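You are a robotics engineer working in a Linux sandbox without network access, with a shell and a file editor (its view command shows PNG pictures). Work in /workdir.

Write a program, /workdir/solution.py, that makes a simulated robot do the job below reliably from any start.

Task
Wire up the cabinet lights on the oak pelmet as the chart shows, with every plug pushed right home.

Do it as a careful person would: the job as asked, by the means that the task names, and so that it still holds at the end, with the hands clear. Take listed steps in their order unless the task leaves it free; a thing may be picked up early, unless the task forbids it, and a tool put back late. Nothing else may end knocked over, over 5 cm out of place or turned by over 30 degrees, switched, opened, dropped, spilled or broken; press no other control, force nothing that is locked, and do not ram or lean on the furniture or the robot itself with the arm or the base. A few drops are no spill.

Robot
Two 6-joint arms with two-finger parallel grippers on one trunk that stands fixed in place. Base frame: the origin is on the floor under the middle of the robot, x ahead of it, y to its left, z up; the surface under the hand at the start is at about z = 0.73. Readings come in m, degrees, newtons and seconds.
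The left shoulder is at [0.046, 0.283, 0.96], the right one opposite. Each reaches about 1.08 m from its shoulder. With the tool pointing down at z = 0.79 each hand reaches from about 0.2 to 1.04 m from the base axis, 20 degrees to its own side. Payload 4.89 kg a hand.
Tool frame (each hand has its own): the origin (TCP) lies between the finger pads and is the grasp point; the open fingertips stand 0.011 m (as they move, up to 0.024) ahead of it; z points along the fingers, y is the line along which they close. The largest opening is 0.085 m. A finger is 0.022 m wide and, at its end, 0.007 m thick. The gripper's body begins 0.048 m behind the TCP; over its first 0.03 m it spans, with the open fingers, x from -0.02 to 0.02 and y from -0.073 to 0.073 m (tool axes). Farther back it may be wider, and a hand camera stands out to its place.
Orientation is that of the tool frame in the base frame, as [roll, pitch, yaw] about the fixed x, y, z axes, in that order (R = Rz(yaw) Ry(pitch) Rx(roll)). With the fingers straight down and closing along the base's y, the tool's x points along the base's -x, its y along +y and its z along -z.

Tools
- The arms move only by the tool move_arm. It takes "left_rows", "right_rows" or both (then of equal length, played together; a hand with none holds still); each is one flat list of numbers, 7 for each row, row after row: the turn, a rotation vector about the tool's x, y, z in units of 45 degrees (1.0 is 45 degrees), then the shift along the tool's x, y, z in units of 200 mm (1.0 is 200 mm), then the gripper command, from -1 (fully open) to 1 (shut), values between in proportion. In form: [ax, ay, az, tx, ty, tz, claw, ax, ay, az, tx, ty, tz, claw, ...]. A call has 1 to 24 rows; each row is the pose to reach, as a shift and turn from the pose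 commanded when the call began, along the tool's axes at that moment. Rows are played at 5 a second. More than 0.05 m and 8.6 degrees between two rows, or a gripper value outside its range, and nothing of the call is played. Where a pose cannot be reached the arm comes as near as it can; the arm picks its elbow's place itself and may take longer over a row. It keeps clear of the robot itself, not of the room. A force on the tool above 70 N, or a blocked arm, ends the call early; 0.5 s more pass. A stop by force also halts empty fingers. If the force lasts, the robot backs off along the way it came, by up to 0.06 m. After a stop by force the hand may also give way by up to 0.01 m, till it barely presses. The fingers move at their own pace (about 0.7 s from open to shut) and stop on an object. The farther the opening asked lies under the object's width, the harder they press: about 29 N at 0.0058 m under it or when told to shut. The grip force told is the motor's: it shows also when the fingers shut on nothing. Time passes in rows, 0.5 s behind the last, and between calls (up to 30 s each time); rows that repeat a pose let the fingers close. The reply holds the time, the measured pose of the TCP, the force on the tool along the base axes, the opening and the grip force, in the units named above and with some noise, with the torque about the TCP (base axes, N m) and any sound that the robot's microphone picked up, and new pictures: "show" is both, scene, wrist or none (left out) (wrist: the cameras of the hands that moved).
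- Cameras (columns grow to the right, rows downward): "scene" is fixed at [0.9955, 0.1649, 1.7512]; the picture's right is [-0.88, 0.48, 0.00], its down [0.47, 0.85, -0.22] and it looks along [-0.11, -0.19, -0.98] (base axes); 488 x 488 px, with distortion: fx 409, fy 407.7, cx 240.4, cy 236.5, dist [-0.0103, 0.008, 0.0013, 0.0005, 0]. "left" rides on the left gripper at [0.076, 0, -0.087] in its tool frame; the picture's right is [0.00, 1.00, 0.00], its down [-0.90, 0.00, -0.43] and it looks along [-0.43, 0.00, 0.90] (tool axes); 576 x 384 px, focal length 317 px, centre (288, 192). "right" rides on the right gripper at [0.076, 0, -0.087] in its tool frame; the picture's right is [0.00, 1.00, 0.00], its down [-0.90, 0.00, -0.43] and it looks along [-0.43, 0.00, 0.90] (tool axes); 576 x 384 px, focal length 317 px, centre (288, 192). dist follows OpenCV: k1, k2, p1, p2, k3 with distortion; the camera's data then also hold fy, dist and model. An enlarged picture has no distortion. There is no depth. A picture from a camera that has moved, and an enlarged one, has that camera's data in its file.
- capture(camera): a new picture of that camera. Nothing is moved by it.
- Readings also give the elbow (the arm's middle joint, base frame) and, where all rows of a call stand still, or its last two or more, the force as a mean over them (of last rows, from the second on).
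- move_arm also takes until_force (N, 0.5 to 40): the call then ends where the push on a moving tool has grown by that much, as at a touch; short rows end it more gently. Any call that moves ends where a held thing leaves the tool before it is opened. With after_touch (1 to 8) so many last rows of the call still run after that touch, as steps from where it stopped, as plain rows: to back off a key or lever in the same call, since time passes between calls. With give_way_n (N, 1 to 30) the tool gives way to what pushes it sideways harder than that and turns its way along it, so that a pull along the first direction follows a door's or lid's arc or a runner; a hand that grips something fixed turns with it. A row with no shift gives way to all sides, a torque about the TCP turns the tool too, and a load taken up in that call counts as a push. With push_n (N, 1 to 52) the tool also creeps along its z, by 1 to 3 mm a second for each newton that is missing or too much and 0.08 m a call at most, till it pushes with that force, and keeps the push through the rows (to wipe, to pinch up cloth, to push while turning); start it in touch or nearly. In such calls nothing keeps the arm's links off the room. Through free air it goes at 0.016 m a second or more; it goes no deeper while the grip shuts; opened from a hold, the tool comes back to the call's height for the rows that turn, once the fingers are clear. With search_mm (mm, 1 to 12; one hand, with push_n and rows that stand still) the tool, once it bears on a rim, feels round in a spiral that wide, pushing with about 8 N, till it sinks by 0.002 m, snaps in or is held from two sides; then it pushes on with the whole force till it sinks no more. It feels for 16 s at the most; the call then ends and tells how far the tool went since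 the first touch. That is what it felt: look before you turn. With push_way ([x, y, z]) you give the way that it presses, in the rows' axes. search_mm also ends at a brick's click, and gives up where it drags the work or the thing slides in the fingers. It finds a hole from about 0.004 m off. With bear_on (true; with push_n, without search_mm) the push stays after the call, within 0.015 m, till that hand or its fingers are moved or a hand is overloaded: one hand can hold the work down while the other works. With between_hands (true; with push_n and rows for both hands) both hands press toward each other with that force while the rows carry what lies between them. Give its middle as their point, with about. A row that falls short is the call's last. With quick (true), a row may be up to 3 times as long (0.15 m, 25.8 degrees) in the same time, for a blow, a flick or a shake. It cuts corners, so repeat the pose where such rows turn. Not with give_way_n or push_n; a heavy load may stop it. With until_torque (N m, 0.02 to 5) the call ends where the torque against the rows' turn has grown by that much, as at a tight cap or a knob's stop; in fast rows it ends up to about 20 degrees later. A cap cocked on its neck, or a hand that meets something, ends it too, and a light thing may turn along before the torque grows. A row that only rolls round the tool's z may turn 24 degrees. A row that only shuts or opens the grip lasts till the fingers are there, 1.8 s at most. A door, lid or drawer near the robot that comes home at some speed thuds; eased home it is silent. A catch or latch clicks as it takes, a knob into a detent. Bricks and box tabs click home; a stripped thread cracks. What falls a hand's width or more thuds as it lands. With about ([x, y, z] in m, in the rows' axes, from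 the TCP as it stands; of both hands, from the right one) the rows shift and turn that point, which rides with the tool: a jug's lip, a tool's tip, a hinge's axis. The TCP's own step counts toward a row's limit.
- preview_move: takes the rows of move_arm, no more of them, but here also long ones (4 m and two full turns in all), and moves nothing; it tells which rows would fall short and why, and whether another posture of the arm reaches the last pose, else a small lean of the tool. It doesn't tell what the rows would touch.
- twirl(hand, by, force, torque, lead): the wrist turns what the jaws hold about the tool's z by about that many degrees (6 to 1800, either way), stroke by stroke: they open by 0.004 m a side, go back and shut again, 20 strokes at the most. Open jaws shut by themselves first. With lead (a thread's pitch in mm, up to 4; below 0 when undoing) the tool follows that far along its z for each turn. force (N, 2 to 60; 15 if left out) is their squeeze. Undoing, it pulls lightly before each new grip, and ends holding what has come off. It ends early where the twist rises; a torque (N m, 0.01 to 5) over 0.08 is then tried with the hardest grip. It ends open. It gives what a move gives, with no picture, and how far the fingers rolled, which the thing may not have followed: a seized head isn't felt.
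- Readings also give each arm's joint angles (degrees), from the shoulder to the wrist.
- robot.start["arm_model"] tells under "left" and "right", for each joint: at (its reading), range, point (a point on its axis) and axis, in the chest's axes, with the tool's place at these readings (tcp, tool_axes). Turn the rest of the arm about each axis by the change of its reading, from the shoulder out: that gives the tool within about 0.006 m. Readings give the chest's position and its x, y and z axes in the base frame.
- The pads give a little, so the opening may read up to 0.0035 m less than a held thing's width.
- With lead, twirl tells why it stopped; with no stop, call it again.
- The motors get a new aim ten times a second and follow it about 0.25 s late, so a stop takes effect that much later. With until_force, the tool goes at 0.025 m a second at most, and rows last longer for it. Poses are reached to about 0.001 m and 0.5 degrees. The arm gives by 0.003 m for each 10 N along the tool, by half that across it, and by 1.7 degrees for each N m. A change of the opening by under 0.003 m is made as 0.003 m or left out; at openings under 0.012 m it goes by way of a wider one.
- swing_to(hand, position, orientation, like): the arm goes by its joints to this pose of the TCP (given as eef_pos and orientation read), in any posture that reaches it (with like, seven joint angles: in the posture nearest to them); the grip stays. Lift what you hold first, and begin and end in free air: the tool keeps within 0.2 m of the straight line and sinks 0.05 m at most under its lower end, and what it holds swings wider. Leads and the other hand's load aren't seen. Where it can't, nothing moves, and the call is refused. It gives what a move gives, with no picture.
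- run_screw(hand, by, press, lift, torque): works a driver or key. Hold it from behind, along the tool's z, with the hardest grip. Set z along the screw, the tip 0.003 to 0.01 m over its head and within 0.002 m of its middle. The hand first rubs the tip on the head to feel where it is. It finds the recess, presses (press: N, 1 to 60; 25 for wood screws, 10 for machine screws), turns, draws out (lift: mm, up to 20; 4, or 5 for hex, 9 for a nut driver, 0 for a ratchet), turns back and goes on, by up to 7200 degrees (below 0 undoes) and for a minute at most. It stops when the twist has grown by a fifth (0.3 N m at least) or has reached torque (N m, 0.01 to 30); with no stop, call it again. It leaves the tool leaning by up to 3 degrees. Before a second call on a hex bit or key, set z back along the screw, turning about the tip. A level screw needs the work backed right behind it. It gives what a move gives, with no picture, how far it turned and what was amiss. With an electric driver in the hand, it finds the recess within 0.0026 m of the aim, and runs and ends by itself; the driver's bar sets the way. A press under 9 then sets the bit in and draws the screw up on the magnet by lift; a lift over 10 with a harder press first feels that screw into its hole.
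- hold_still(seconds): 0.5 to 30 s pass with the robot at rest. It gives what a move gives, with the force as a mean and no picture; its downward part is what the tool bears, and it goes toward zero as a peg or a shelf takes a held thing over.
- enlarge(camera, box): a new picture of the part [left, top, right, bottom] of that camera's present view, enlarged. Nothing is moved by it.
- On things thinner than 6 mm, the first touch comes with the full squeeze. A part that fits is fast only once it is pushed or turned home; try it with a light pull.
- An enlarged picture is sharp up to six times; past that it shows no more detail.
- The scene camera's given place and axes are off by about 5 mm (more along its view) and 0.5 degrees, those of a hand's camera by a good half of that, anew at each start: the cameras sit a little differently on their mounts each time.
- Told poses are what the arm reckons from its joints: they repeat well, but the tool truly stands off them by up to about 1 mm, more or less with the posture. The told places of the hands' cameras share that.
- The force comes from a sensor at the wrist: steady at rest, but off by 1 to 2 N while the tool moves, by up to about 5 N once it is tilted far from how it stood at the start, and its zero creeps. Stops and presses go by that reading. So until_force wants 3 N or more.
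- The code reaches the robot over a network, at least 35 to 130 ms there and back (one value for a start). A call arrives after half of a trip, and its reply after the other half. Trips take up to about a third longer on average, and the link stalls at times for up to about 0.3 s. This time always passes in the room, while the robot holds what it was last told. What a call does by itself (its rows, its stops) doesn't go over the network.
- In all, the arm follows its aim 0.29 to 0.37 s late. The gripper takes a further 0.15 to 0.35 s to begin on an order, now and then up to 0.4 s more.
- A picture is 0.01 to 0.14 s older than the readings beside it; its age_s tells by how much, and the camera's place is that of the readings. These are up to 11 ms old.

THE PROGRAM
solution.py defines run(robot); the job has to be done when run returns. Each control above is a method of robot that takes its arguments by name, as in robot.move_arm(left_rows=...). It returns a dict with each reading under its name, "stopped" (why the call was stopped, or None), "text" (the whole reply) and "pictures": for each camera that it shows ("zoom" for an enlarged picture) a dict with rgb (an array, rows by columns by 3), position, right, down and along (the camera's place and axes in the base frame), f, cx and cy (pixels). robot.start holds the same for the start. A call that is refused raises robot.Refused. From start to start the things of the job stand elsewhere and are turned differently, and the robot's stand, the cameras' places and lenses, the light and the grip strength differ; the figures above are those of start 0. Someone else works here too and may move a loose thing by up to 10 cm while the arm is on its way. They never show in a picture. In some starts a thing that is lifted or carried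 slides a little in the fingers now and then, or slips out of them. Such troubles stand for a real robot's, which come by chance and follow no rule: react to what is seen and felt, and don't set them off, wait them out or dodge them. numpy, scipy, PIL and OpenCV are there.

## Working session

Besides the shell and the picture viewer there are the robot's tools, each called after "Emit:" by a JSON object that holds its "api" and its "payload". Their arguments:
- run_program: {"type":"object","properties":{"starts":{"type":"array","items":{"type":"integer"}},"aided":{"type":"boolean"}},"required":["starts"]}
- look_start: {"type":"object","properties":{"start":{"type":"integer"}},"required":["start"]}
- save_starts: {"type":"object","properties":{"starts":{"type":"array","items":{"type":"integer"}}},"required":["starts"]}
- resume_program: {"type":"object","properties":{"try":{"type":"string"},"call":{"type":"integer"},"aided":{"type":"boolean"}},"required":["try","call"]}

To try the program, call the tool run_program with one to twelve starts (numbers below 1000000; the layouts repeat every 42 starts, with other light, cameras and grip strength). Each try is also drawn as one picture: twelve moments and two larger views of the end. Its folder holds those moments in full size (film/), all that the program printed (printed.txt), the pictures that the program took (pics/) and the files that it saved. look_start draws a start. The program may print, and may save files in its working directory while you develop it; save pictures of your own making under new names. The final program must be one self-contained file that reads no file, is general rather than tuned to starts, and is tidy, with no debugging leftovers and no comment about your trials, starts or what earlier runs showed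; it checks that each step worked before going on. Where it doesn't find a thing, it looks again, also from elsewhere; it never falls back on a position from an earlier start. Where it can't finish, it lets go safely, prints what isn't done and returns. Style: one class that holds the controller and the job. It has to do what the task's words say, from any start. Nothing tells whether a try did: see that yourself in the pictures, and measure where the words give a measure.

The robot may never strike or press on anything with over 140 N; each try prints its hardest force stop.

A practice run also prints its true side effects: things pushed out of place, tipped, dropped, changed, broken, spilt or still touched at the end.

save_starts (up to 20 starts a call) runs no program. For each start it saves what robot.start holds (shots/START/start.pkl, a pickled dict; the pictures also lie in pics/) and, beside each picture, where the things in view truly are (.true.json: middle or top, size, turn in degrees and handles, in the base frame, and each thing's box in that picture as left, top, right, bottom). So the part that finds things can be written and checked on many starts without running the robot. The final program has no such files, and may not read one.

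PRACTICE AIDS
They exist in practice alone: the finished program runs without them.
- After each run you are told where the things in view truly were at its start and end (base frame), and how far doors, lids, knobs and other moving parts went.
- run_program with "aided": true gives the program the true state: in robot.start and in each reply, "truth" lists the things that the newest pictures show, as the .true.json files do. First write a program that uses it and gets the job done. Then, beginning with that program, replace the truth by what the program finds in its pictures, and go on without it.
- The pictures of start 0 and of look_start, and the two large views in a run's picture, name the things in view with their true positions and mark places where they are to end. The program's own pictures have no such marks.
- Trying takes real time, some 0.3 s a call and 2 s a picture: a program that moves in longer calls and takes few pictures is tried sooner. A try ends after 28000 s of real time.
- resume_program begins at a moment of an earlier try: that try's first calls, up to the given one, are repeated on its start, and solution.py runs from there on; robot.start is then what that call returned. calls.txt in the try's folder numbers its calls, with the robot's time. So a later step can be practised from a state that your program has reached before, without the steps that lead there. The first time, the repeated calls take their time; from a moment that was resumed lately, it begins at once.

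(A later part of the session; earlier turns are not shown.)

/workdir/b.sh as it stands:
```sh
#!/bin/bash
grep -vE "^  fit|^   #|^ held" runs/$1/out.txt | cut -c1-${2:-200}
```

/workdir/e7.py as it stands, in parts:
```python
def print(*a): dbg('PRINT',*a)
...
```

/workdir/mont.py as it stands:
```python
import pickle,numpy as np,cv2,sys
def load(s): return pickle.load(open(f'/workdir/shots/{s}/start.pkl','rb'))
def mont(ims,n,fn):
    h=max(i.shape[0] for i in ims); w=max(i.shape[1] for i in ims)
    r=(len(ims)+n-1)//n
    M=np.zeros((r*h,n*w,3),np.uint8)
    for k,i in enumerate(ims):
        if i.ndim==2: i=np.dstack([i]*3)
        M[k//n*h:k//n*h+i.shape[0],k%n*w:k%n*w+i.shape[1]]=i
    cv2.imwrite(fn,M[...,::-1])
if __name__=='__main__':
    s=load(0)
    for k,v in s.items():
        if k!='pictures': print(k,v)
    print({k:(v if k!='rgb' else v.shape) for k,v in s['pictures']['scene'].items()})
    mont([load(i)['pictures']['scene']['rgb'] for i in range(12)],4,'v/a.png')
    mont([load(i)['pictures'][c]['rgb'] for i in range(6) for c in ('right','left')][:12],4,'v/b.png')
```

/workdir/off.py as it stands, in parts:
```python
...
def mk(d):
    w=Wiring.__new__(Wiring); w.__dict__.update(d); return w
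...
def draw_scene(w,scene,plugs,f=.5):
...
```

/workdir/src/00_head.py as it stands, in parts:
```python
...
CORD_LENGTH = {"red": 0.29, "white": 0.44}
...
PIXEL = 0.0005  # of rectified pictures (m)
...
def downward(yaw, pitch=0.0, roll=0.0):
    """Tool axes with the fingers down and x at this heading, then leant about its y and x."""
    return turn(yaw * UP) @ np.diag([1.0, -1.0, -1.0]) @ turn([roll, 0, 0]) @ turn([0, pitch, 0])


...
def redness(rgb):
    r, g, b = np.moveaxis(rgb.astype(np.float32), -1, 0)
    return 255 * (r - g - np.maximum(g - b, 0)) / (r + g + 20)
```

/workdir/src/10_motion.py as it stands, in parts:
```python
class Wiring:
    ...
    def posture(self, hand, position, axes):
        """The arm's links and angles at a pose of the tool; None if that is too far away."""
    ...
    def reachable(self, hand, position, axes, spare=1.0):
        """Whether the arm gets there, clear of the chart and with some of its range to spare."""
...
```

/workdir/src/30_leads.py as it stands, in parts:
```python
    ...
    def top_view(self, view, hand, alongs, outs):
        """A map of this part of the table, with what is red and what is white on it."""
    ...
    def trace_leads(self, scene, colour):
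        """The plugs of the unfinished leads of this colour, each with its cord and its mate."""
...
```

View /workdir/runs/012_start4/film.png

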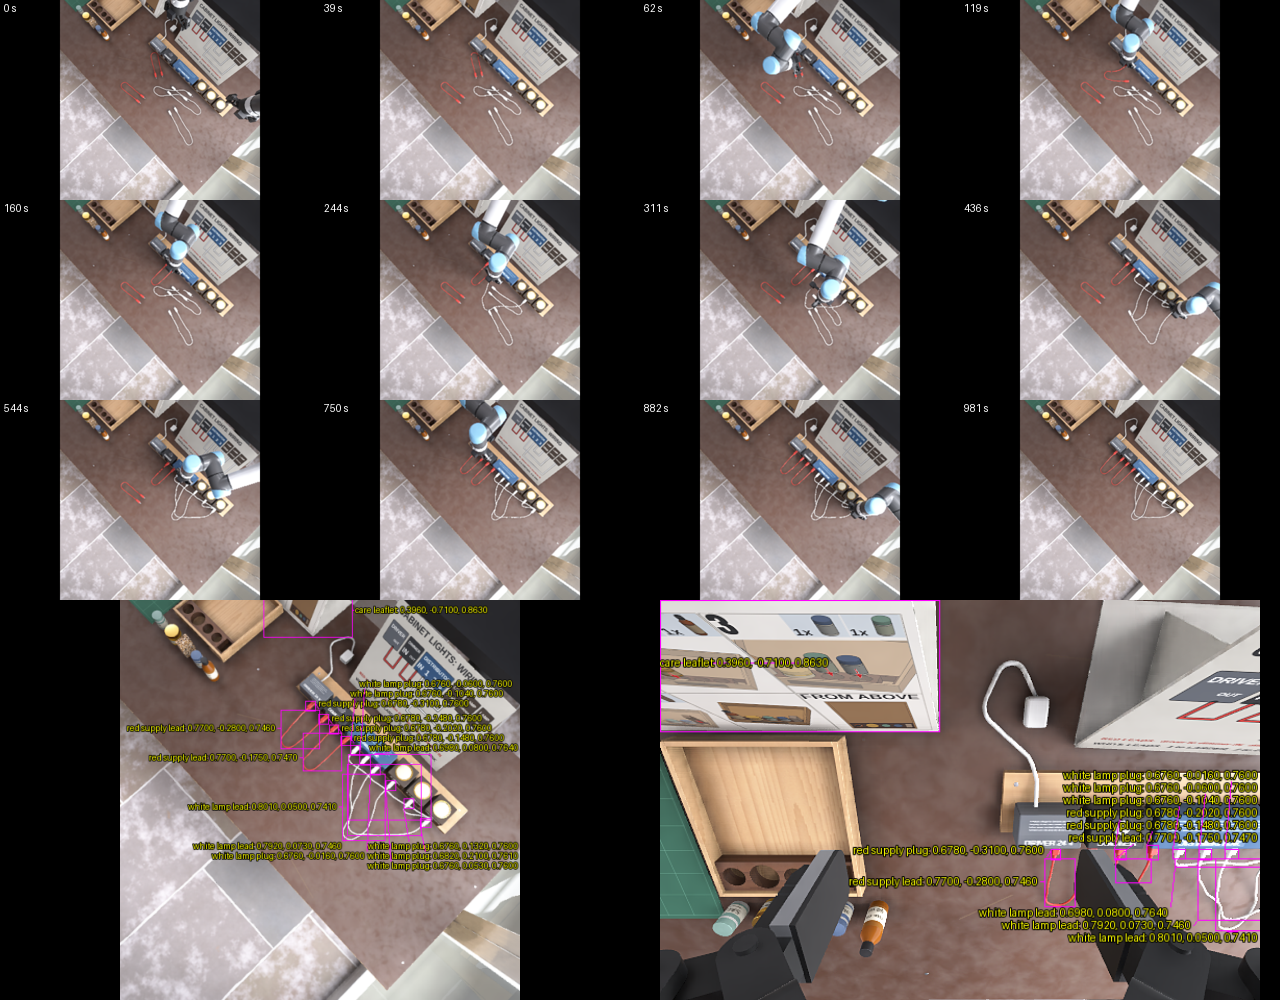

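```bash
cd /workdir && sed -n '255,262p;270,277p' runs/012_start4/calls.txt | cut -c1-330; grep -n "^  fit" runs/012_start4/out.txt | sed -n '38,62p' | cut -c1-160
```

```text
255 369.0 s enlarge
256 371.2 s move_arm
257 375.3 s move_arm
258 377.9 s move_arm
259 379.1 s move_arm
260 383.0 s move_arm
261 384.1 s move_arm
262 385.9 s move_arm
270 400.3 s move_arm
271 401.5 s move_arm
272 404.3 s move_arm
273 405.4 s move_arm
274 409.6 s move_arm
275 410.7 s move_arm
276 412.6 s move_arm
277 414.1 s move_arm
94:  fit 44 2 [843.6  45.6 736.8] [  -0.2    0.9 -107.6] 0.69 | tool [ 6.3  0.4 44.4] [179.6  -0.7   0.1]
95:  fit 45 2 [843.6  45.6 736.9] [  -0.4    0.6 -107.6] 0.68 | tool [ 6.3  0.4 44.3] [179.4  -0.4   0.1]
96:  fit 46 2 [843.6  45.7 736.6] [  -0.3   -0.  -107.6] 0.68 | tool [ 6.2  0.4 44.6] [179.5   0.2   0.1]
98:  fit 47 1 [722.7 211.  785.2] [  -0.1   -0.2 -179.2] 0.72 | tool [ 5.6  0.1 19.9] [-180.    -0.    -0.6]
103:  fit 48 2 [681.3 210.7 759.9] [  2.7   0.8 179.8] 0.8 | tool [82.3 -0.8 92.4] [-177.2   -0.6    0.1]
104:  fit 49 2 [681.3 210.7 760. ] [  1.6   0.6 179.8] 0.79 | tool [82.3 -0.8 92.3] [-178.3   -0.4    0.1]
105:  fit 50 2 [681.2 210.7 759.9] [  2.6   0.9 179.9] 0.8 | tool [82.4 -0.8 92.4] [-177.3   -0.7    0. ]
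110:  fit 51 2 [681.2 210.8 761.1] [  2.3   1.7 180. ] 0.74 | tool [82.4  0.3 91.8] [-177.7   -1.7    0.1]
111:  fit 52 2 [681.3 210.8 761.1] [  2.5   1.3 179.9] 0.81 | tool [82.3  0.3 91.8] [-177.5   -1.3    0.2]
112:  fit 53 2 [681.3 210.8 761.1] [  2.5   1.4 179.9] 0.78 | tool [82.3  0.3 91.8] [-177.5   -1.4    0.2]
116:  fit 54 2 [682.5 210.9 761. ] [   2.4    1.3 -179.9] 0.62 | tool [81.2  0.2 92.1] [-177.6   -1.3   -0.2]
117:  fit 55 2 [682.5 210.9 761. ] [   2.5    1.3 -180. ] 0.61 | tool [81.2  0.2 92.1] [-177.5   -1.3   -0.1]
118:  fit 56 2 [682.5 210.9 761. ] [   2.5    1.3 -180. ] 0.6 | tool [81.2  0.2 92.1] [-177.5   -1.3   -0.1]
122:  fit 57 2 [681.5 210.3 760.1] [  2.4   0.5 179.3] 0.61 | tool [82.6 -0.4 93.4] [-177.8   -0.4    0.7]
123:  fit 58 2 [681.6 210.4 760.3] [  1.2   0.2 179.2] 0.67 | tool [82.6 -0.4 93.2] [-179.    -0.1    0.8]
124:  fit 59 2 [681.6 210.3 760.1] [  2.5   0.5 179.3] 0.64 | tool [82.6 -0.4 93.4] [-177.7   -0.4    0.7]
138:  fit 62 1 [881.6  32.8 736.6] [   0.4   -0.  -107.7] 0.96 | tool [ 44.2  -1.4 111.2] [174.7  -0.3  -2.1]
139:  fit 63 2 [881.6  32.8 736.4] [   0.4   -1.4 -107.8] 0.98 | tool [ 6.1  2.7 46.2] [174.2   1.5   0. ]
140:  fit 64 2 [881.6  32.8 736.4] [   0.4   -1.4 -107.8] 0.98 | tool [ 6.1  2.7 46.1] [174.2   1.5   0. ]
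141:  fit 65 2 [881.6  32.8 736.5] [   0.4   -1.4 -107.8] 0.98 | tool [ 6.1  2.7 46.1] [174.2   1.5   0. ]
142:  fit 66 2 [881.6  32.8 736.5] [   0.3   -0.  -107.7] 0.98 | tool [ 6.2  2.7 46. ] [174.1   0.1   0.1]
144:  fit 67 1 [724.  -60.1 785.1] [  -1.5   -0.  -179.2] 0.61 | tool [ 5.6 -0.1 22. ] [178.8  -0.1  -0.6]
152:  fit 69 1 [686.2 209.9 736.6] [ -5.8  -0.  179.8] 0.62 | tool [ 34.7  -7.6 113.2] [174.2  -0.2   0.1]
153:  fit 70 2 [683.  210.6 755.4] [ -2.6   4.6 180. ] 0.43 | tool [ 9.4  0.3 25.7] [177.3  -4.8  -0.1]
154:  fit 71 2 [682.6 210.7 757.4] [ -1.4   3.4 179.9] 0.5 | tool [ 9.7  0.4 23.8] [178.5  -3.6   0. ]
```

```bash
cd /workdir && cat > t1.py <<'E'
from off import *
K,d=pickle.load(open('runs/012_start4/log.pkl','rb'))
ims=[]
for i in (47,48,51,54,57):
    _,views,c,g,a,k,r=K[i]
    for v in views: ims.append(cv2.resize(v.rgb,(512,341)))
mont(ims,3,'v/a.png')
E
python3 t1.py; sed -n '100,101p;107,108p' runs/012_start4/out.txt
```

```text
   # 257 375.3 left {'push_n': 16, 'search_mm': 4} stopped in row 3 (left hand): it sank and bears again, or is held from two  [0.6864, 0.2109, 0.7807] [-180.0, 1.0, 179.8] [2.5, -0.9, 0.2] 0.0124 {'the left tool went since the first touch': [-0.0065, -0.0003, 0.0004], 'stopped in row 3 (left hand)': 'it sank and bears again, or is held from two sides; the commanded pose is now the measured one'}
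   # 258 377.9 left {'until_force': 24} stopped in row 10 (left hand): the force on the tool changed by as much as  [0.6861, 0.211, 0.7811] [-179.8, 1.8, -180.0] [4.8, -2.5, -1.1] 0.0124 {'stopped in row 10 (left hand)': "the force on the tool changed by as much as was asked; the commanded pose now lies on the row's line, as far along as the tool got"}
   # 272 404.3 left {'until_force': 24} stopped in row 11 (left hand): the force on the tool changed by as much as  [0.6887, 0.2111, 0.7758] [180.0, 1.2, -179.8] [3.0, 1.5, 0.4] 0.0124 {'stopped in row 11 (left hand)': "the force on the tool changed by as much as was asked; the commanded pose now lies on the row's line, as far along as the tool got"}
   # 274 409.6 left {'until_force': 38}  [0.6853, 0.2111, 0.7763] [-179.9, 2.2, -179.8] [35.7, -2.1, -1.4] 0.0124 {'heard': 'snap'}
```

View /workdir/v/a.png

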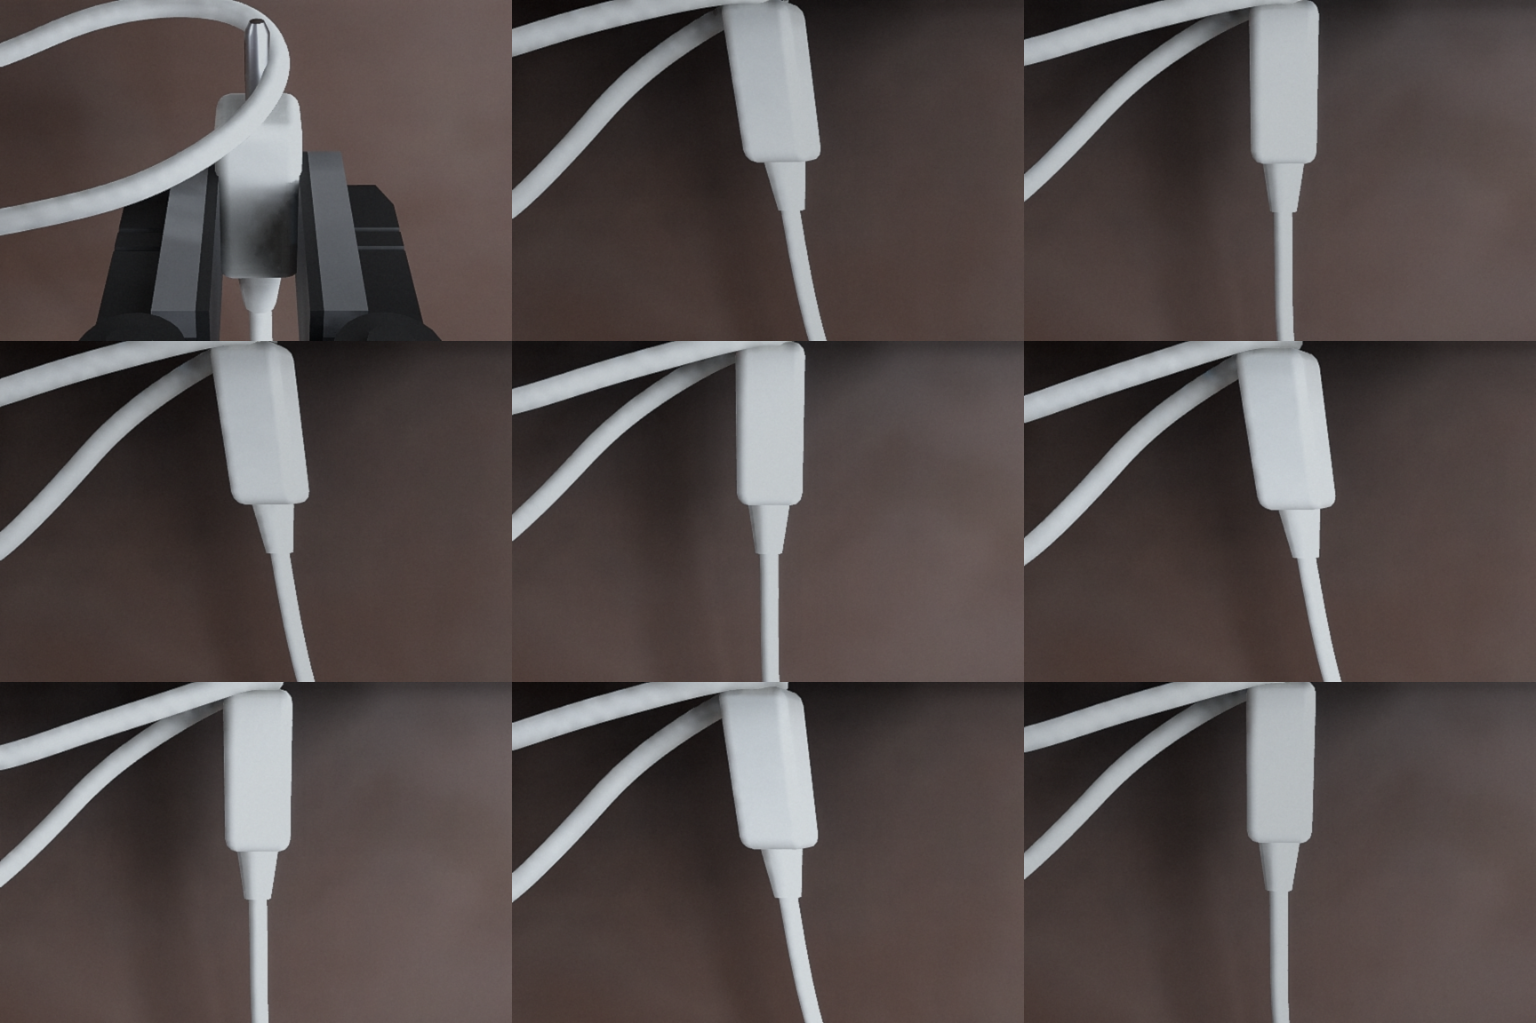

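```bash
cd /workdir && cat > sv.py <<'E'
from off import *
K,d=pickle.load(open(f'runs/{sys.argv[1]}/log.pkl','rb')); w=mk(d)
S=[k for k in K if k[0]=='survey']; ims=[]
both='m' in sys.argv
for i in [a for a in sys.argv[2:] if a!='m']:
    _,v,h,pairs,seated=S[int(i)]; w.seated=seated; w.pairs=pairs
    sc=w.top_view(v,h,(-.4,.44),(0,.40)); P=[]
    if both:
      for c in CORD_LENGTH:
        try: P+=w.trace_leads(sc,c)
        except Exception as e: print(e)
    a=draw_scene(w,sc,P,.44 if both else .3)
    cv2.putText(a[0],i,(5,20),0,.7,(255,255,0),2)
    ims+=a if both else a[:1]
mont(ims,2 if both else 3,'v/a.png')
E
./b.sh 012_start2 170 | grep -vE "^ (push|took)" | sed -n '1,75p'; python3 sv.py 012_start2 0 1 2 3 4 5 6 7 8 9 10 11
```

```text
survey 0 right call 104 t 96.7 []
  seen red (-293,176,-69)>3:216 (-63,111,-64)>2:216 (-81,74,-64)>1:216 (-307,137,-69)>0:216
  seen white (33,74,105)>1:108 (23,33,105)>0:108 (-7,203,-69)>3:203 (-21,163,-69)>2:203 (129,224,130)>5:108 (103,191,130)>4:108
TAKE red [-82.  74.] -> 2 right 0.8 True
survey 1 right call 130 t 152.4 [2]
  seen red (-307,137,-69)>2:260 (-64,112,-54)>3:260 (-293,177,-69)>0:260 S(-146,12,0)>1:260
  seen white (34,74,105)>1:146 (22,33,105)>0:146 (-7,203,-69)>3:242 (-21,163,-69)>2:242 (129,224,130)>5:146 (103,191,130)>4:146
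TAKE red [-64. 112.] -> 3 right 0.6 True
survey 2 right call 157 t 223.0 [2, 3]
  seen red (-293,176,-69)>1:inf (-308,137,-69)>0:inf
  seen white (23,33,105)>1:150 (33,74,105)>0:150 (-8,203,-69)>3:241 (-21,163,-69)>2:241 (128,224,130)>5:150 (102,191,130)>4:150
TAKE white [34. 74.] -> 4 right 1.6 True
survey 3 left call 183 t 276.1 [2, 3, 4]
  seen red (-309,137,-69)>1:inf (-296,177,-69)>0:inf
  seen white (-23,164,-69)>1:237 (-10,203,-69)>0:237 (126,224,130)>4:237 (20,33,100)>5:237 (100,191,130)>2:237 S(-49,13,0)>3:237
TAKE red [-310.  138.] -> 0 right 0.9 True
survey 4 right call 208 t 338.1 [0, 2, 3, 4]
  seen red (-229,210,-114)>1:inf S(-254,12,0)>0:inf
  seen white (-7,203,-69)>1:236 (-21,163,-69)>0:236 (21,33,105)>5:236 (128,224,130)>4:239 (102,191,130)>3:239 S(-47,12,0)>2:236
TAKE red [-230.  210.] -> 1 right 1.9 True
survey 5 left call 234 t 390.1 [0, 1, 2, 3, 4]
  seen white (-10,203,-69)>2:240 (126,224,130)>4:239 (-23,164,-69)>0:240 (20,32,100)>5:239 (100,191,130)>1:239 S(-49,13,0)>3:239
TAKE white [-24. 164.] -> 5 left 0.9 True
survey 6 left call 260 t 443.6 [0, 1, 2, 3, 4, 5]
  seen white (-8,204,-64)>5:69 (127,224,130)>3:240 (20,33,105)>4:69 (100,191,130)>1:240 S(-49,13,0)>2:69 S(-5,13,0)>0:69
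TAKE white [ -9. 204.] -> 9 left 0.8 True
survey 7 left call 284 t 489.5 [0, 1, 2, 3, 4, 5, 9]
  seen white (127,224,130)>2:233 (20,33,105)>3:233 (107,185,130)>0:233 S(-49,13,0)>1:233
TAKE white [127. 225.] -> 6 left 2.3 True
survey 8 left call 309 t 537.9 [0, 1, 2, 3, 4, 5, 6, 9]
  seen white (109,183,130)>3:168 (20,33,100)>2:168 S(-49,13,0)>1:168 S(38,13,0)>0:168
TAKE white [110. 183.] -> 7 left 8.8 True
PRINT Trying again: something is in the fingers' way.
survey 9 left call 324 t 562.3 [0, 1, 2, 3, 4, 5, 6, 9]
  seen white (109,183,130)>3:74 (534,258,-179)>2:74 S(-49,13,0)>1:74 S(38,13,0)>0:74
TAKE white [535. 259.] -> 8 left 4.2 True
PRINT Trying again: stopped in row 3 (left hand): the arm was blocked (forearm on something outside); the commanded pose is now the measured one.
survey 10 left call 335 t 581.6 [0, 1, 2, 3, 4, 5, 6, 9]
  seen white (110,184,135)>3:138 (19,33,100)>2:138 S(-49,13,0)>1:138 S(38,13,0)>0:138
TAKE white [110. 185.] -> 7 left 9.4 True
PRINT Trying again: something is in the fingers' way.
survey 11 left call 352 t 616.3 [0, 1, 2, 3, 4, 5, 6, 9]
  seen white (539,17,0)>2:74 (108,183,130)>3:74 S(-49,13,0)>0:74 S(38,13,0)>1:74
TAKE white [540.  17.] -> 8 left 4.2 True
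PRINT Trying again: the plug is not where it was seen.
survey 12 right call 363 t 631.8 [0, 1, 2, 3, 4, 5, 6, 9]
  seen white (22,33,105)>2:74 (111,183,130)>3:74 S(-47,12,0)>0:74 S(40,13,0)>1:74
TAKE white [112. 183.] -> 7 right 8.5 True
PRINT Trying again: something is in the fingers' way.
survey 13 left call 380 t 661.0 [0, 1, 2, 3, 4, 5, 6, 9]
  seen white (109,183,130)>3:160 (20,33,100)>2:160 S(-49,13,0)>1:160 S(38,13,0)>0:160
TAKE white [109. 184.] -> 7 left 8.7 True
PRINT Trying again: something is in the fingers' way.
survey 14 left call 395 t 685.0 [0, 1, 2, 3, 4, 5, 6, 9]
  seen white (109,183,130)>3:163 (20,33,100)>2:163 S(-49,13,0)>1:163 S(38,13,0)>0:163
TAKE white [109. 183.] -> 7 left 8.4 True
PRINT Trying again: something is in the fingers' way.
survey 15 left call 411 t 712.1 [0, 1, 2, 3, 4, 5, 6, 9]
  seen white (110,184,135)>3:156 (20,33,100)>2:156 S(-49,13,0)>1:156 S(38,13,0)>0:156
TAKE white [20. 34.] -> 8 left 29.8 False
PRINT Trying again: there is no room to take the plug.
survey 16 left call 422 t 725.2 [0, 1, 2, 3, 4, 5, 6, 9]
  seen white (538,17,0)>2:75 (108,183,130)>3:75 S(-49,13,0)>0:75 S(38,13,0)>1:75
TAKE white [539.  17.] -> 8 left 3.9 True
PRINT Trying again: the plug is not where it was seen.
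survey 17 right call 438 t 747.8 [0, 1, 2, 3, 4, 5, 6, 9]
  seen white (22,33,100)>2:70 (111,183,130)>3:70 S(-47,12,0)>0:70 S(40,13,0)>1:70
TAKE white [22. 33.] -> 8 right 29.9 False
PRINT Trying again: there is no room to take the plug.
survey 18 left call 451 t 766.6 [0, 1, 2, 3, 4, 5, 6, 9]
  seen white (109,183,130)>3:159 (20,33,100)>2:159 S(-49,13,0)>1:159 S(38,13,0)>0:159
TAKE white [109. 184.] -> 7 left 8.8 True
PRINT Trying again: something is in the fingers' way.
survey 19 left call 468 t 801.2 [0, 1, 2, 3, 4, 5, 6, 9]
  seen white (109,183,130)>3:182 (20,33,100)>2:182 S(-49,13,0)>1:182 S(38,13,0)>0:182
```

View /workdir/v/a.png

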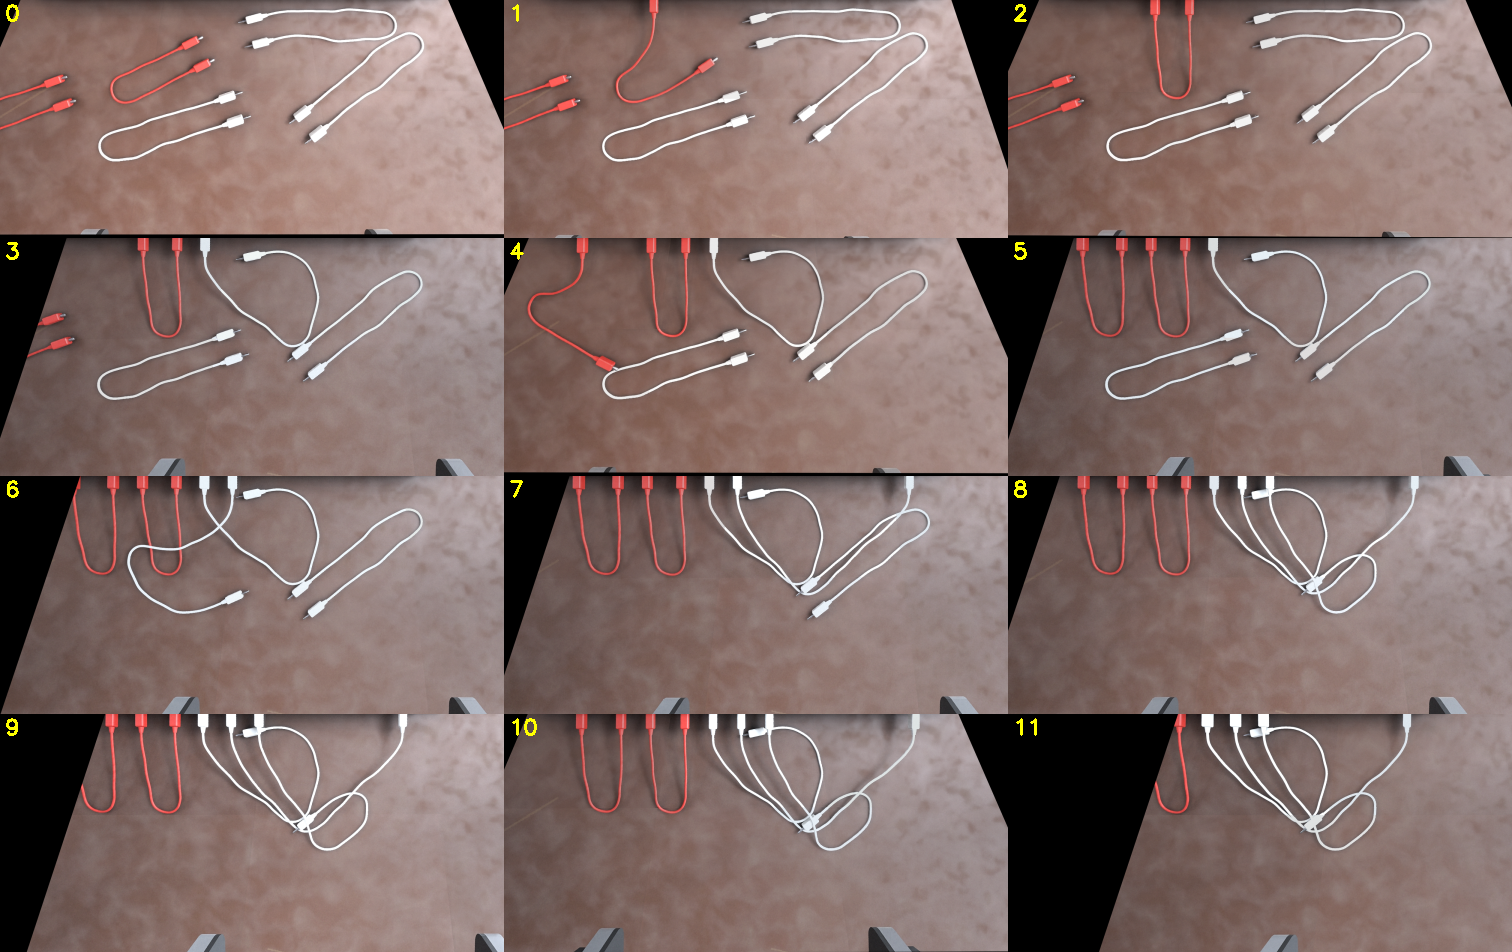

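```bash
cd /workdir && ./b.sh 012_start36 200 | tail -42 | uniq -c; grep "   #" runs/012_start36/out.txt | tail -3 | cut -c1-250; python3 sv.py 012_start36 0 1 2 3 4 5 6 7 8 9
```

```text
      1 PRINT Trying again: no arm reaches a place to look from.
      1 survey 5 right call 228 t 335.3 [2, 3, 4, 7, 8]
      1   seen red (-137,286,174)>1:inf (48,184,-105)>0:inf
      1   seen white (183,186,119)>2:62 (127,96,69)>3:62 (155,152,119)>0:62 S(128,13,0)>1:62
      1 TAKE white [128.  96.] -> 6 right 0.9 True
      1  took 0.9 True [-6.2 -0.  19.6] [180.    0.2 180. ] 0.0124
      1  push [-4.2 -0.1  0.5] [-0.2  0.8 -0.2] False [-0.3  0.2  0.8] [-0.3  1.  -0.2] True
      1 PRINT Trying again: no arm reaches a place to look from.
      1 survey 6 right call 253 t 382.7 [2, 3, 4, 6, 7, 8]
      1   seen red (47,183,-105)>1:inf (-137,286,174)>0:inf
      1   seen white (183,185,119)>1:inf (157,152,124)>0:inf
      1 TAKE white [157. 152.] -> 9 right 3.7 True
      1  took 3.0 True [-6.6  0.  19.7] [180.  -0. 180.] 0.0124
      1  push [-4.5  0.2 -0. ] [ 0.3  0.5 -0.2] False [0.3 0.1 0.4] [ 0.3  0.8 -0.2] True
      1 PRINT Trying again: no arm reaches a place to look from.
      1 survey 7 right call 278 t 434.5 [2, 3, 4, 6, 7, 8, 9]
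      1   seen red (49,184,-105)>1:inf (-136,286,174)>0:inf
      1   seen white (196,186,94)>1:inf S(286,13,0)>0:inf
      1 TAKE white [197. 186.] -> 5 right 5.6 True
      1  took 5.4 True [-6.3  0.  22.1] [180.    0.2 180. ] 0.0124
      1  push [-2.9 -0.1  0.3] [-0.3  0.9 -0.1] False [-0.4  0.   0.3] [-0.3  1.1 -0.1] True
      1 survey 8 left call 304 t 483.6 [2, 3, 4, 5, 6, 7, 8, 9]
      1   seen red (-138,287,169)>None:inf
      1 TAKE red [-139.  287.] -> 1 right 4.3 True
      1  took 3.8 True [-5.7  0.  19.3] [180.   0. 180.] 0.0124
      1  push [-4.2 -0.2  0.2] [ 0.1  1.  -0.1] False [ 0.1 -0.1  0.1] [-0.   1.3 -0.1] True
      3 PRINT Trying again: the right arm has no clear way.
      1 PRINT Trying again: no arm reaches a place to look from.
      4 PRINT Trying again: the right arm has no clear way.
      1 PRINT Trying again: no arm reaches a place to look from.
      4 PRINT Trying again: the right arm has no clear way.
      1 PRINT Not done, as too many tries failed: sockets [1], counted from the driver, have no plug home.
      1 PRINT The hands could not be drawn clear: the right arm has no clear way.
      1 END 540.4 [0.7347 0.0259 0.73  ] [ 0.0014 -1.     -0.    ]
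   # 291 471.0 right {'until_force': 24}  [0.7158, 0.0103, 0.7826] [-179.5, -1.9, 180.0] [-20.7, -1.8, 4.1] 0.0124 {'heard': 'snap'}
   # 319 531.3 right {'push_n': 16, 'search_mm': 4} stopped in row 3 (right hand): it sank and bears again, or is held from two [0.712, 0.1982, 0.7797] [179.9, -1.0, -180.0] [-0.9, -0.6, -0.2] 0.0124 {'the right tool went since the first touch': [0.0
   # 320 534.6 right {'until_force': 24}  [0.7166, 0.1984, 0.7798] [-179.8, -1.8, -179.9] [-19.0, -4.8, 2.0] 0.0124 {'heard': 'snap'}Traceback (most recent call last):
  File "/workdir/sv.py", line 6, in <module>
    _,v,h,pairs,seated=S[int(i)]; w.seated=seated; w.pairs=pairs
                       ~^^^^^^^^
IndexError: list index out of range
```

View /workdir/v/a.png

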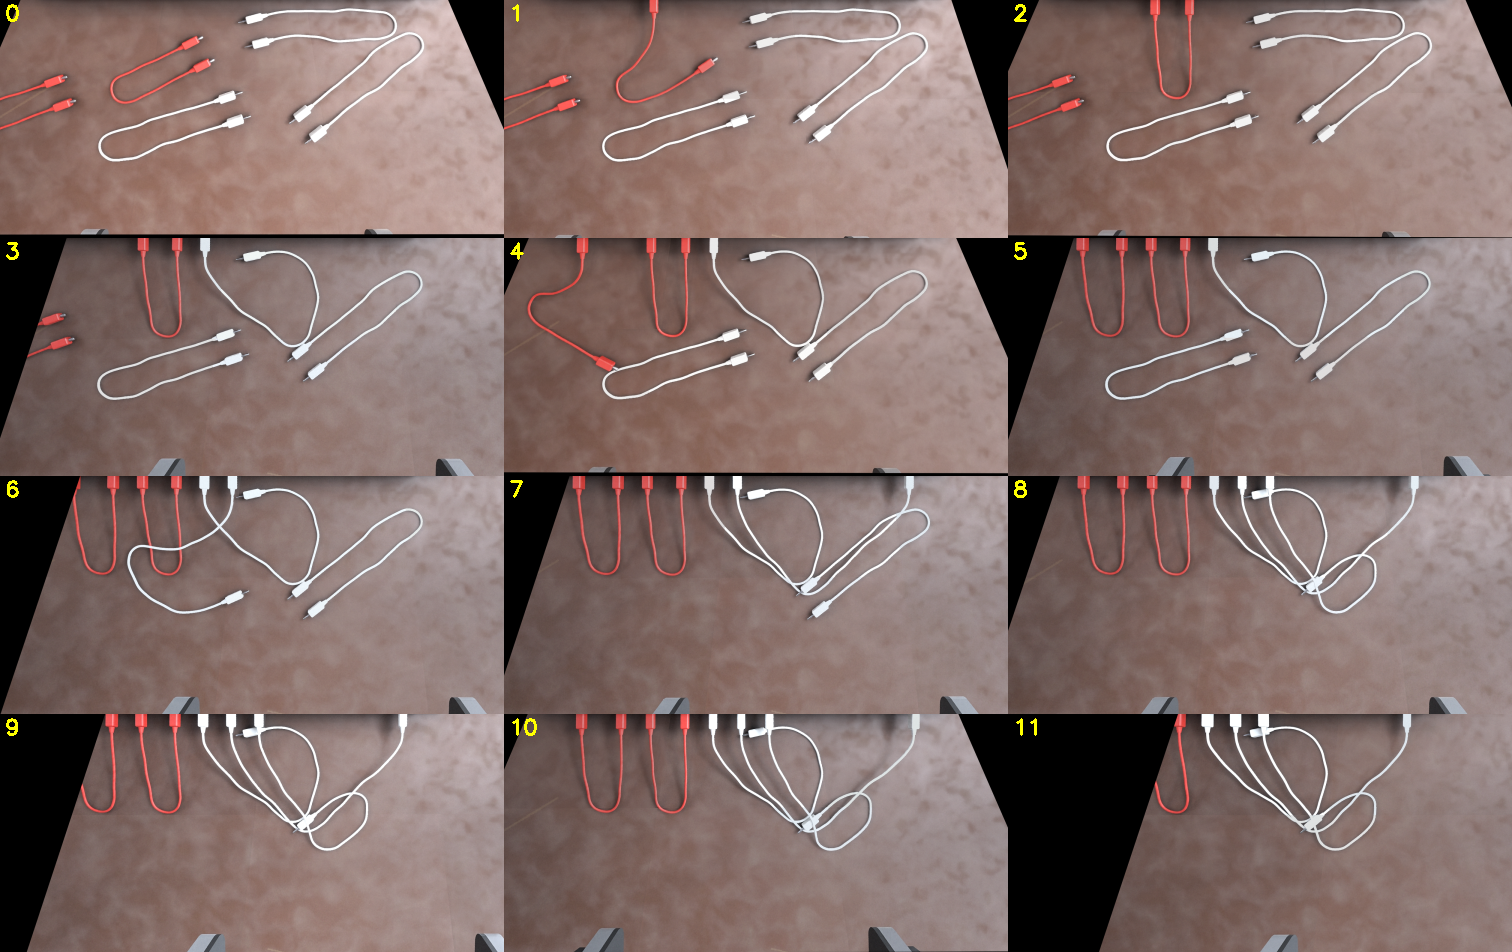

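```bash
cd /workdir && tail -5 runs/012_start36/calls.txt; cat > t1.py <<'E'
from off import *
K,d=pickle.load(open('runs/012_start36/log.pkl','rb')); w=mk(d)
print(w.parked,w.ridge,w.arms['right'])
for z in (.78,.8,.82,.845,.87,.925):
    p=np.array([.7155,.198,z]); A=downward(np.pi)
    po=w.posture('right',p,A); print(z,po and np.degrees([po.pan,po.bend,po.twist]),w.reachable('right',p,A,0))
E
python3 t1.py
```

```text
320 534.6 s move_arm
321 535.8 s move_arm
322 537.8 s move_arm
323 539.4 s move_arm
324 540.4 s move_arm
{'left'} (array([1.0254, 0.0212, 0.9942]), array([-0.0187, -0.9998,  0.    ])) namespace(base=array([ 0.0601, -0.4203,  0.96  ]), offsets=array([0.   , 0.138, 0.138, 0.007, 0.007, 0.134, 0.134]), upper=0.4249645553102008, fore=0.39203395258271545, tool=0.24203727037295936, limits=array([[-2.9671,  2.9671],
       [-1.6581,  1.9548],
       [ 0.    ,  0.    ],
       [ 0.0349,  2.8623],
       [-1.1519,  4.7647],
       [-2.9671,  2.9671],
       [-3.0543,  3.0543]]), wrist=0.09993132000000006)
0.78 [ 34.7795  27.5712 -34.7795] True
0.8 [ 34.7795  26.4808 -34.7795] True
0.82 [ 34.7795  25.0237 -34.7795] True
0.845 [ 34.7795  22.5836 -34.7795] True
0.87 [ 34.7795  19.2204 -34.7795] True
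0.925 None False
```

```bash
cd /workdir && python3 sv.py 012_start36 0 1 2 3 4 5 6 7 8; cp v/a.png v/b.png; cat > t1.py <<'E'
import json,glob,numpy as np
R=[]
for s in range(42):
    T=[]
    for f in glob.glob(f'shots/{s}/pics/*scene.true.json'): T=json.load(open(f))
    if s==0: print(str(T)[:1500])
    break
E
python3 t1.py
```

```text
{'time_s': 0.0, 'things': [{'name': 'red supply lead', 'centre': [0.905, -0.305, 0.733], 'corners': [[0.945, -0.349, 0.732], [0.889, -0.231, 0.736], [0.852, -0.251, 0.736], [0.916, -0.364, 0.732]], 'top_z': 0.736, 'box': [159, 136, 207, 172]}, {'name': 'red supply plug', 'centre': [0.879, -0.213, 0.736], 'size': [0.012, 0.012, 0.046], 'yaw': 126.0, 'tilt': 90, 'foot_top_z': [0.73, 0.742], 'box': [198, 171, 213, 181]}, {'name': 'red supply plug', 'centre': [0.842, -0.233, 0.736], 'size': [0.012, 0.012, 0.046], 'yaw': 105.0, 'tilt': 90, 'foot_top_z': [0.73, 0.742], 'box': [207, 158, 222, 168]}, {'name': 'red supply lead', 'centre': [0.699, -0.248, 0.733], 'corners': [[0.742, -0.192, 0.736], [0.707, -0.169, 0.736], [0.667, -0.296, 0.732], [0.697, -0.309, 0.732]], 'top_z': 0.736, 'box': [246, 114, 272, 159]}, {'name': 'red supply plug', 'centre': [0.753, -0.174, 0.736], 'size': [0.012, 0.012, 0.046], 'yaw': 74.0, 'tilt': 90, 'foot_top_z': [0.73, 0.742], 'box': [252, 158, 257, 175]}, {'name': 'red supply plug', 'centre': [0.718, -0.152, 0.736], 'size': [0.012, 0.012, 0.046], 'yaw': -77.0, 'tilt': 90, 'foot_top_z': [0.73, 0.742], 'box': [268, 159, 273, 176]}, {'name': 'white lamp lead', 'centre': [0.837, -0.136, 0.732], 'corners': [[0.897, -0.041, 0.736], [0.857, -0.027, 0.736], [0.786, -0.218, 0.732], [0.818, -0.226, 0.732]], 'top_z': 0.736, 'box': [220, 157, 248, 235]}, {'name': 'white lamp plug', 'centre': [0.904, -0.019, 0.736], 'size':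 [0.012, 0.012, 0.05], 'yaw': 68.0, 'tilt'
```

View /workdir/v/b.png

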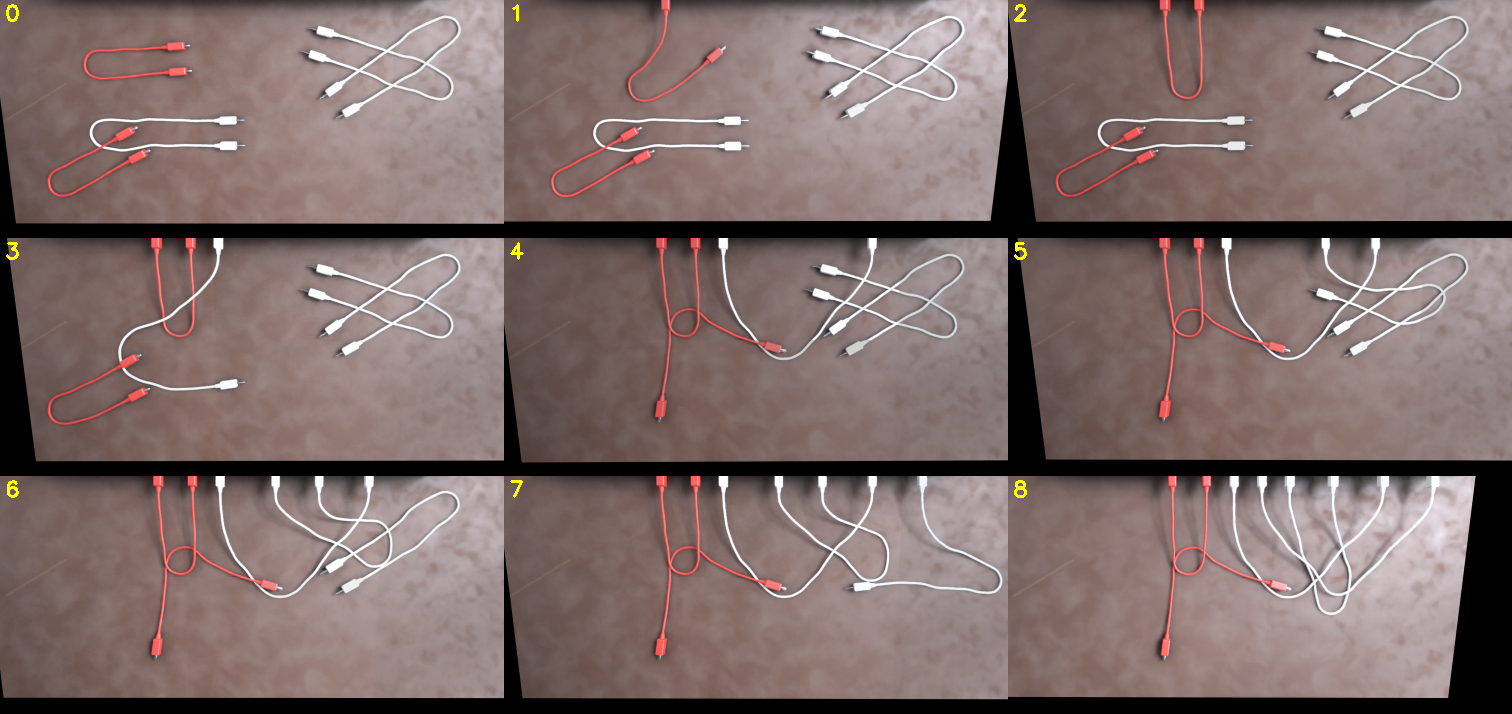

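```bash
cd /workdir && cat > t1.py <<'E'
from off import *
import json
K,d=pickle.load(open('runs/012_start36/log.pkl','rb')); w=mk(d)
S=[k for k in K if k[0]=='survey']
_,v,h,pairs,seated=S[8]; w.seated=seated
sc=w.top_view(v,h,(-.05,.35),(0,.26))
im,m=draw_scene(w,sc,[],1)
r=np.clip(redness(im)*2+40,0,255).astype(np.uint8)
mont([im,m,r,np.clip((im[...,0].astype(int)-im[...,1])*2,0,255).astype(np.uint8)],2,'v/a.png')
j,i=int((.047+.05)/PIXEL),int(.182/PIXEL)
print(im[i-20:i+21:4,j],redness(im)[i-20:i+21:4,j])
R=[]
for s in range(42):
    T=json.load(open(glob.glob(f'shots/{s}/pics/*scene.true.json')[0]))['things']
    D=[t for t in T if 'istributor' in t['name']]
    if not D: print(s,{t['name'] for t in T}); break
    c=np.array(D[0]['centre']); sg=-1 if s in(17,31,36) else 1
    R+=[(sg*(t['centre'][1]-c[1]),sg*(t['centre'][0]-c[0]),t['centre'][0],t['centre'][1]) for t in T if t['name'].endswith('plug') and 'mains' not in t['name']]
if R: print(np.percentile(R,[0,2,10,50,90,98,100],axis=0))
E
python3 t1.py
```

```text
[[166 148 152]
 [166 137 140]
 [245 173 175]
 [245 182 188]
 [250 181 186]
 [250 179 185]
 [250 178 184]
 [250 166 169]
 [188  79  78]
 [ 80  66  68]
 [ 94  84  87]] [13.7425 22.8947 41.9178 35.9396 39.0133 40.3229 40.9821 49.1284 95.9582 21.506  12.8788]
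0 {'red supply plug', 'white lamp lead', 'red supply lead', 'white lamp plug', 'wiring chart'}
```

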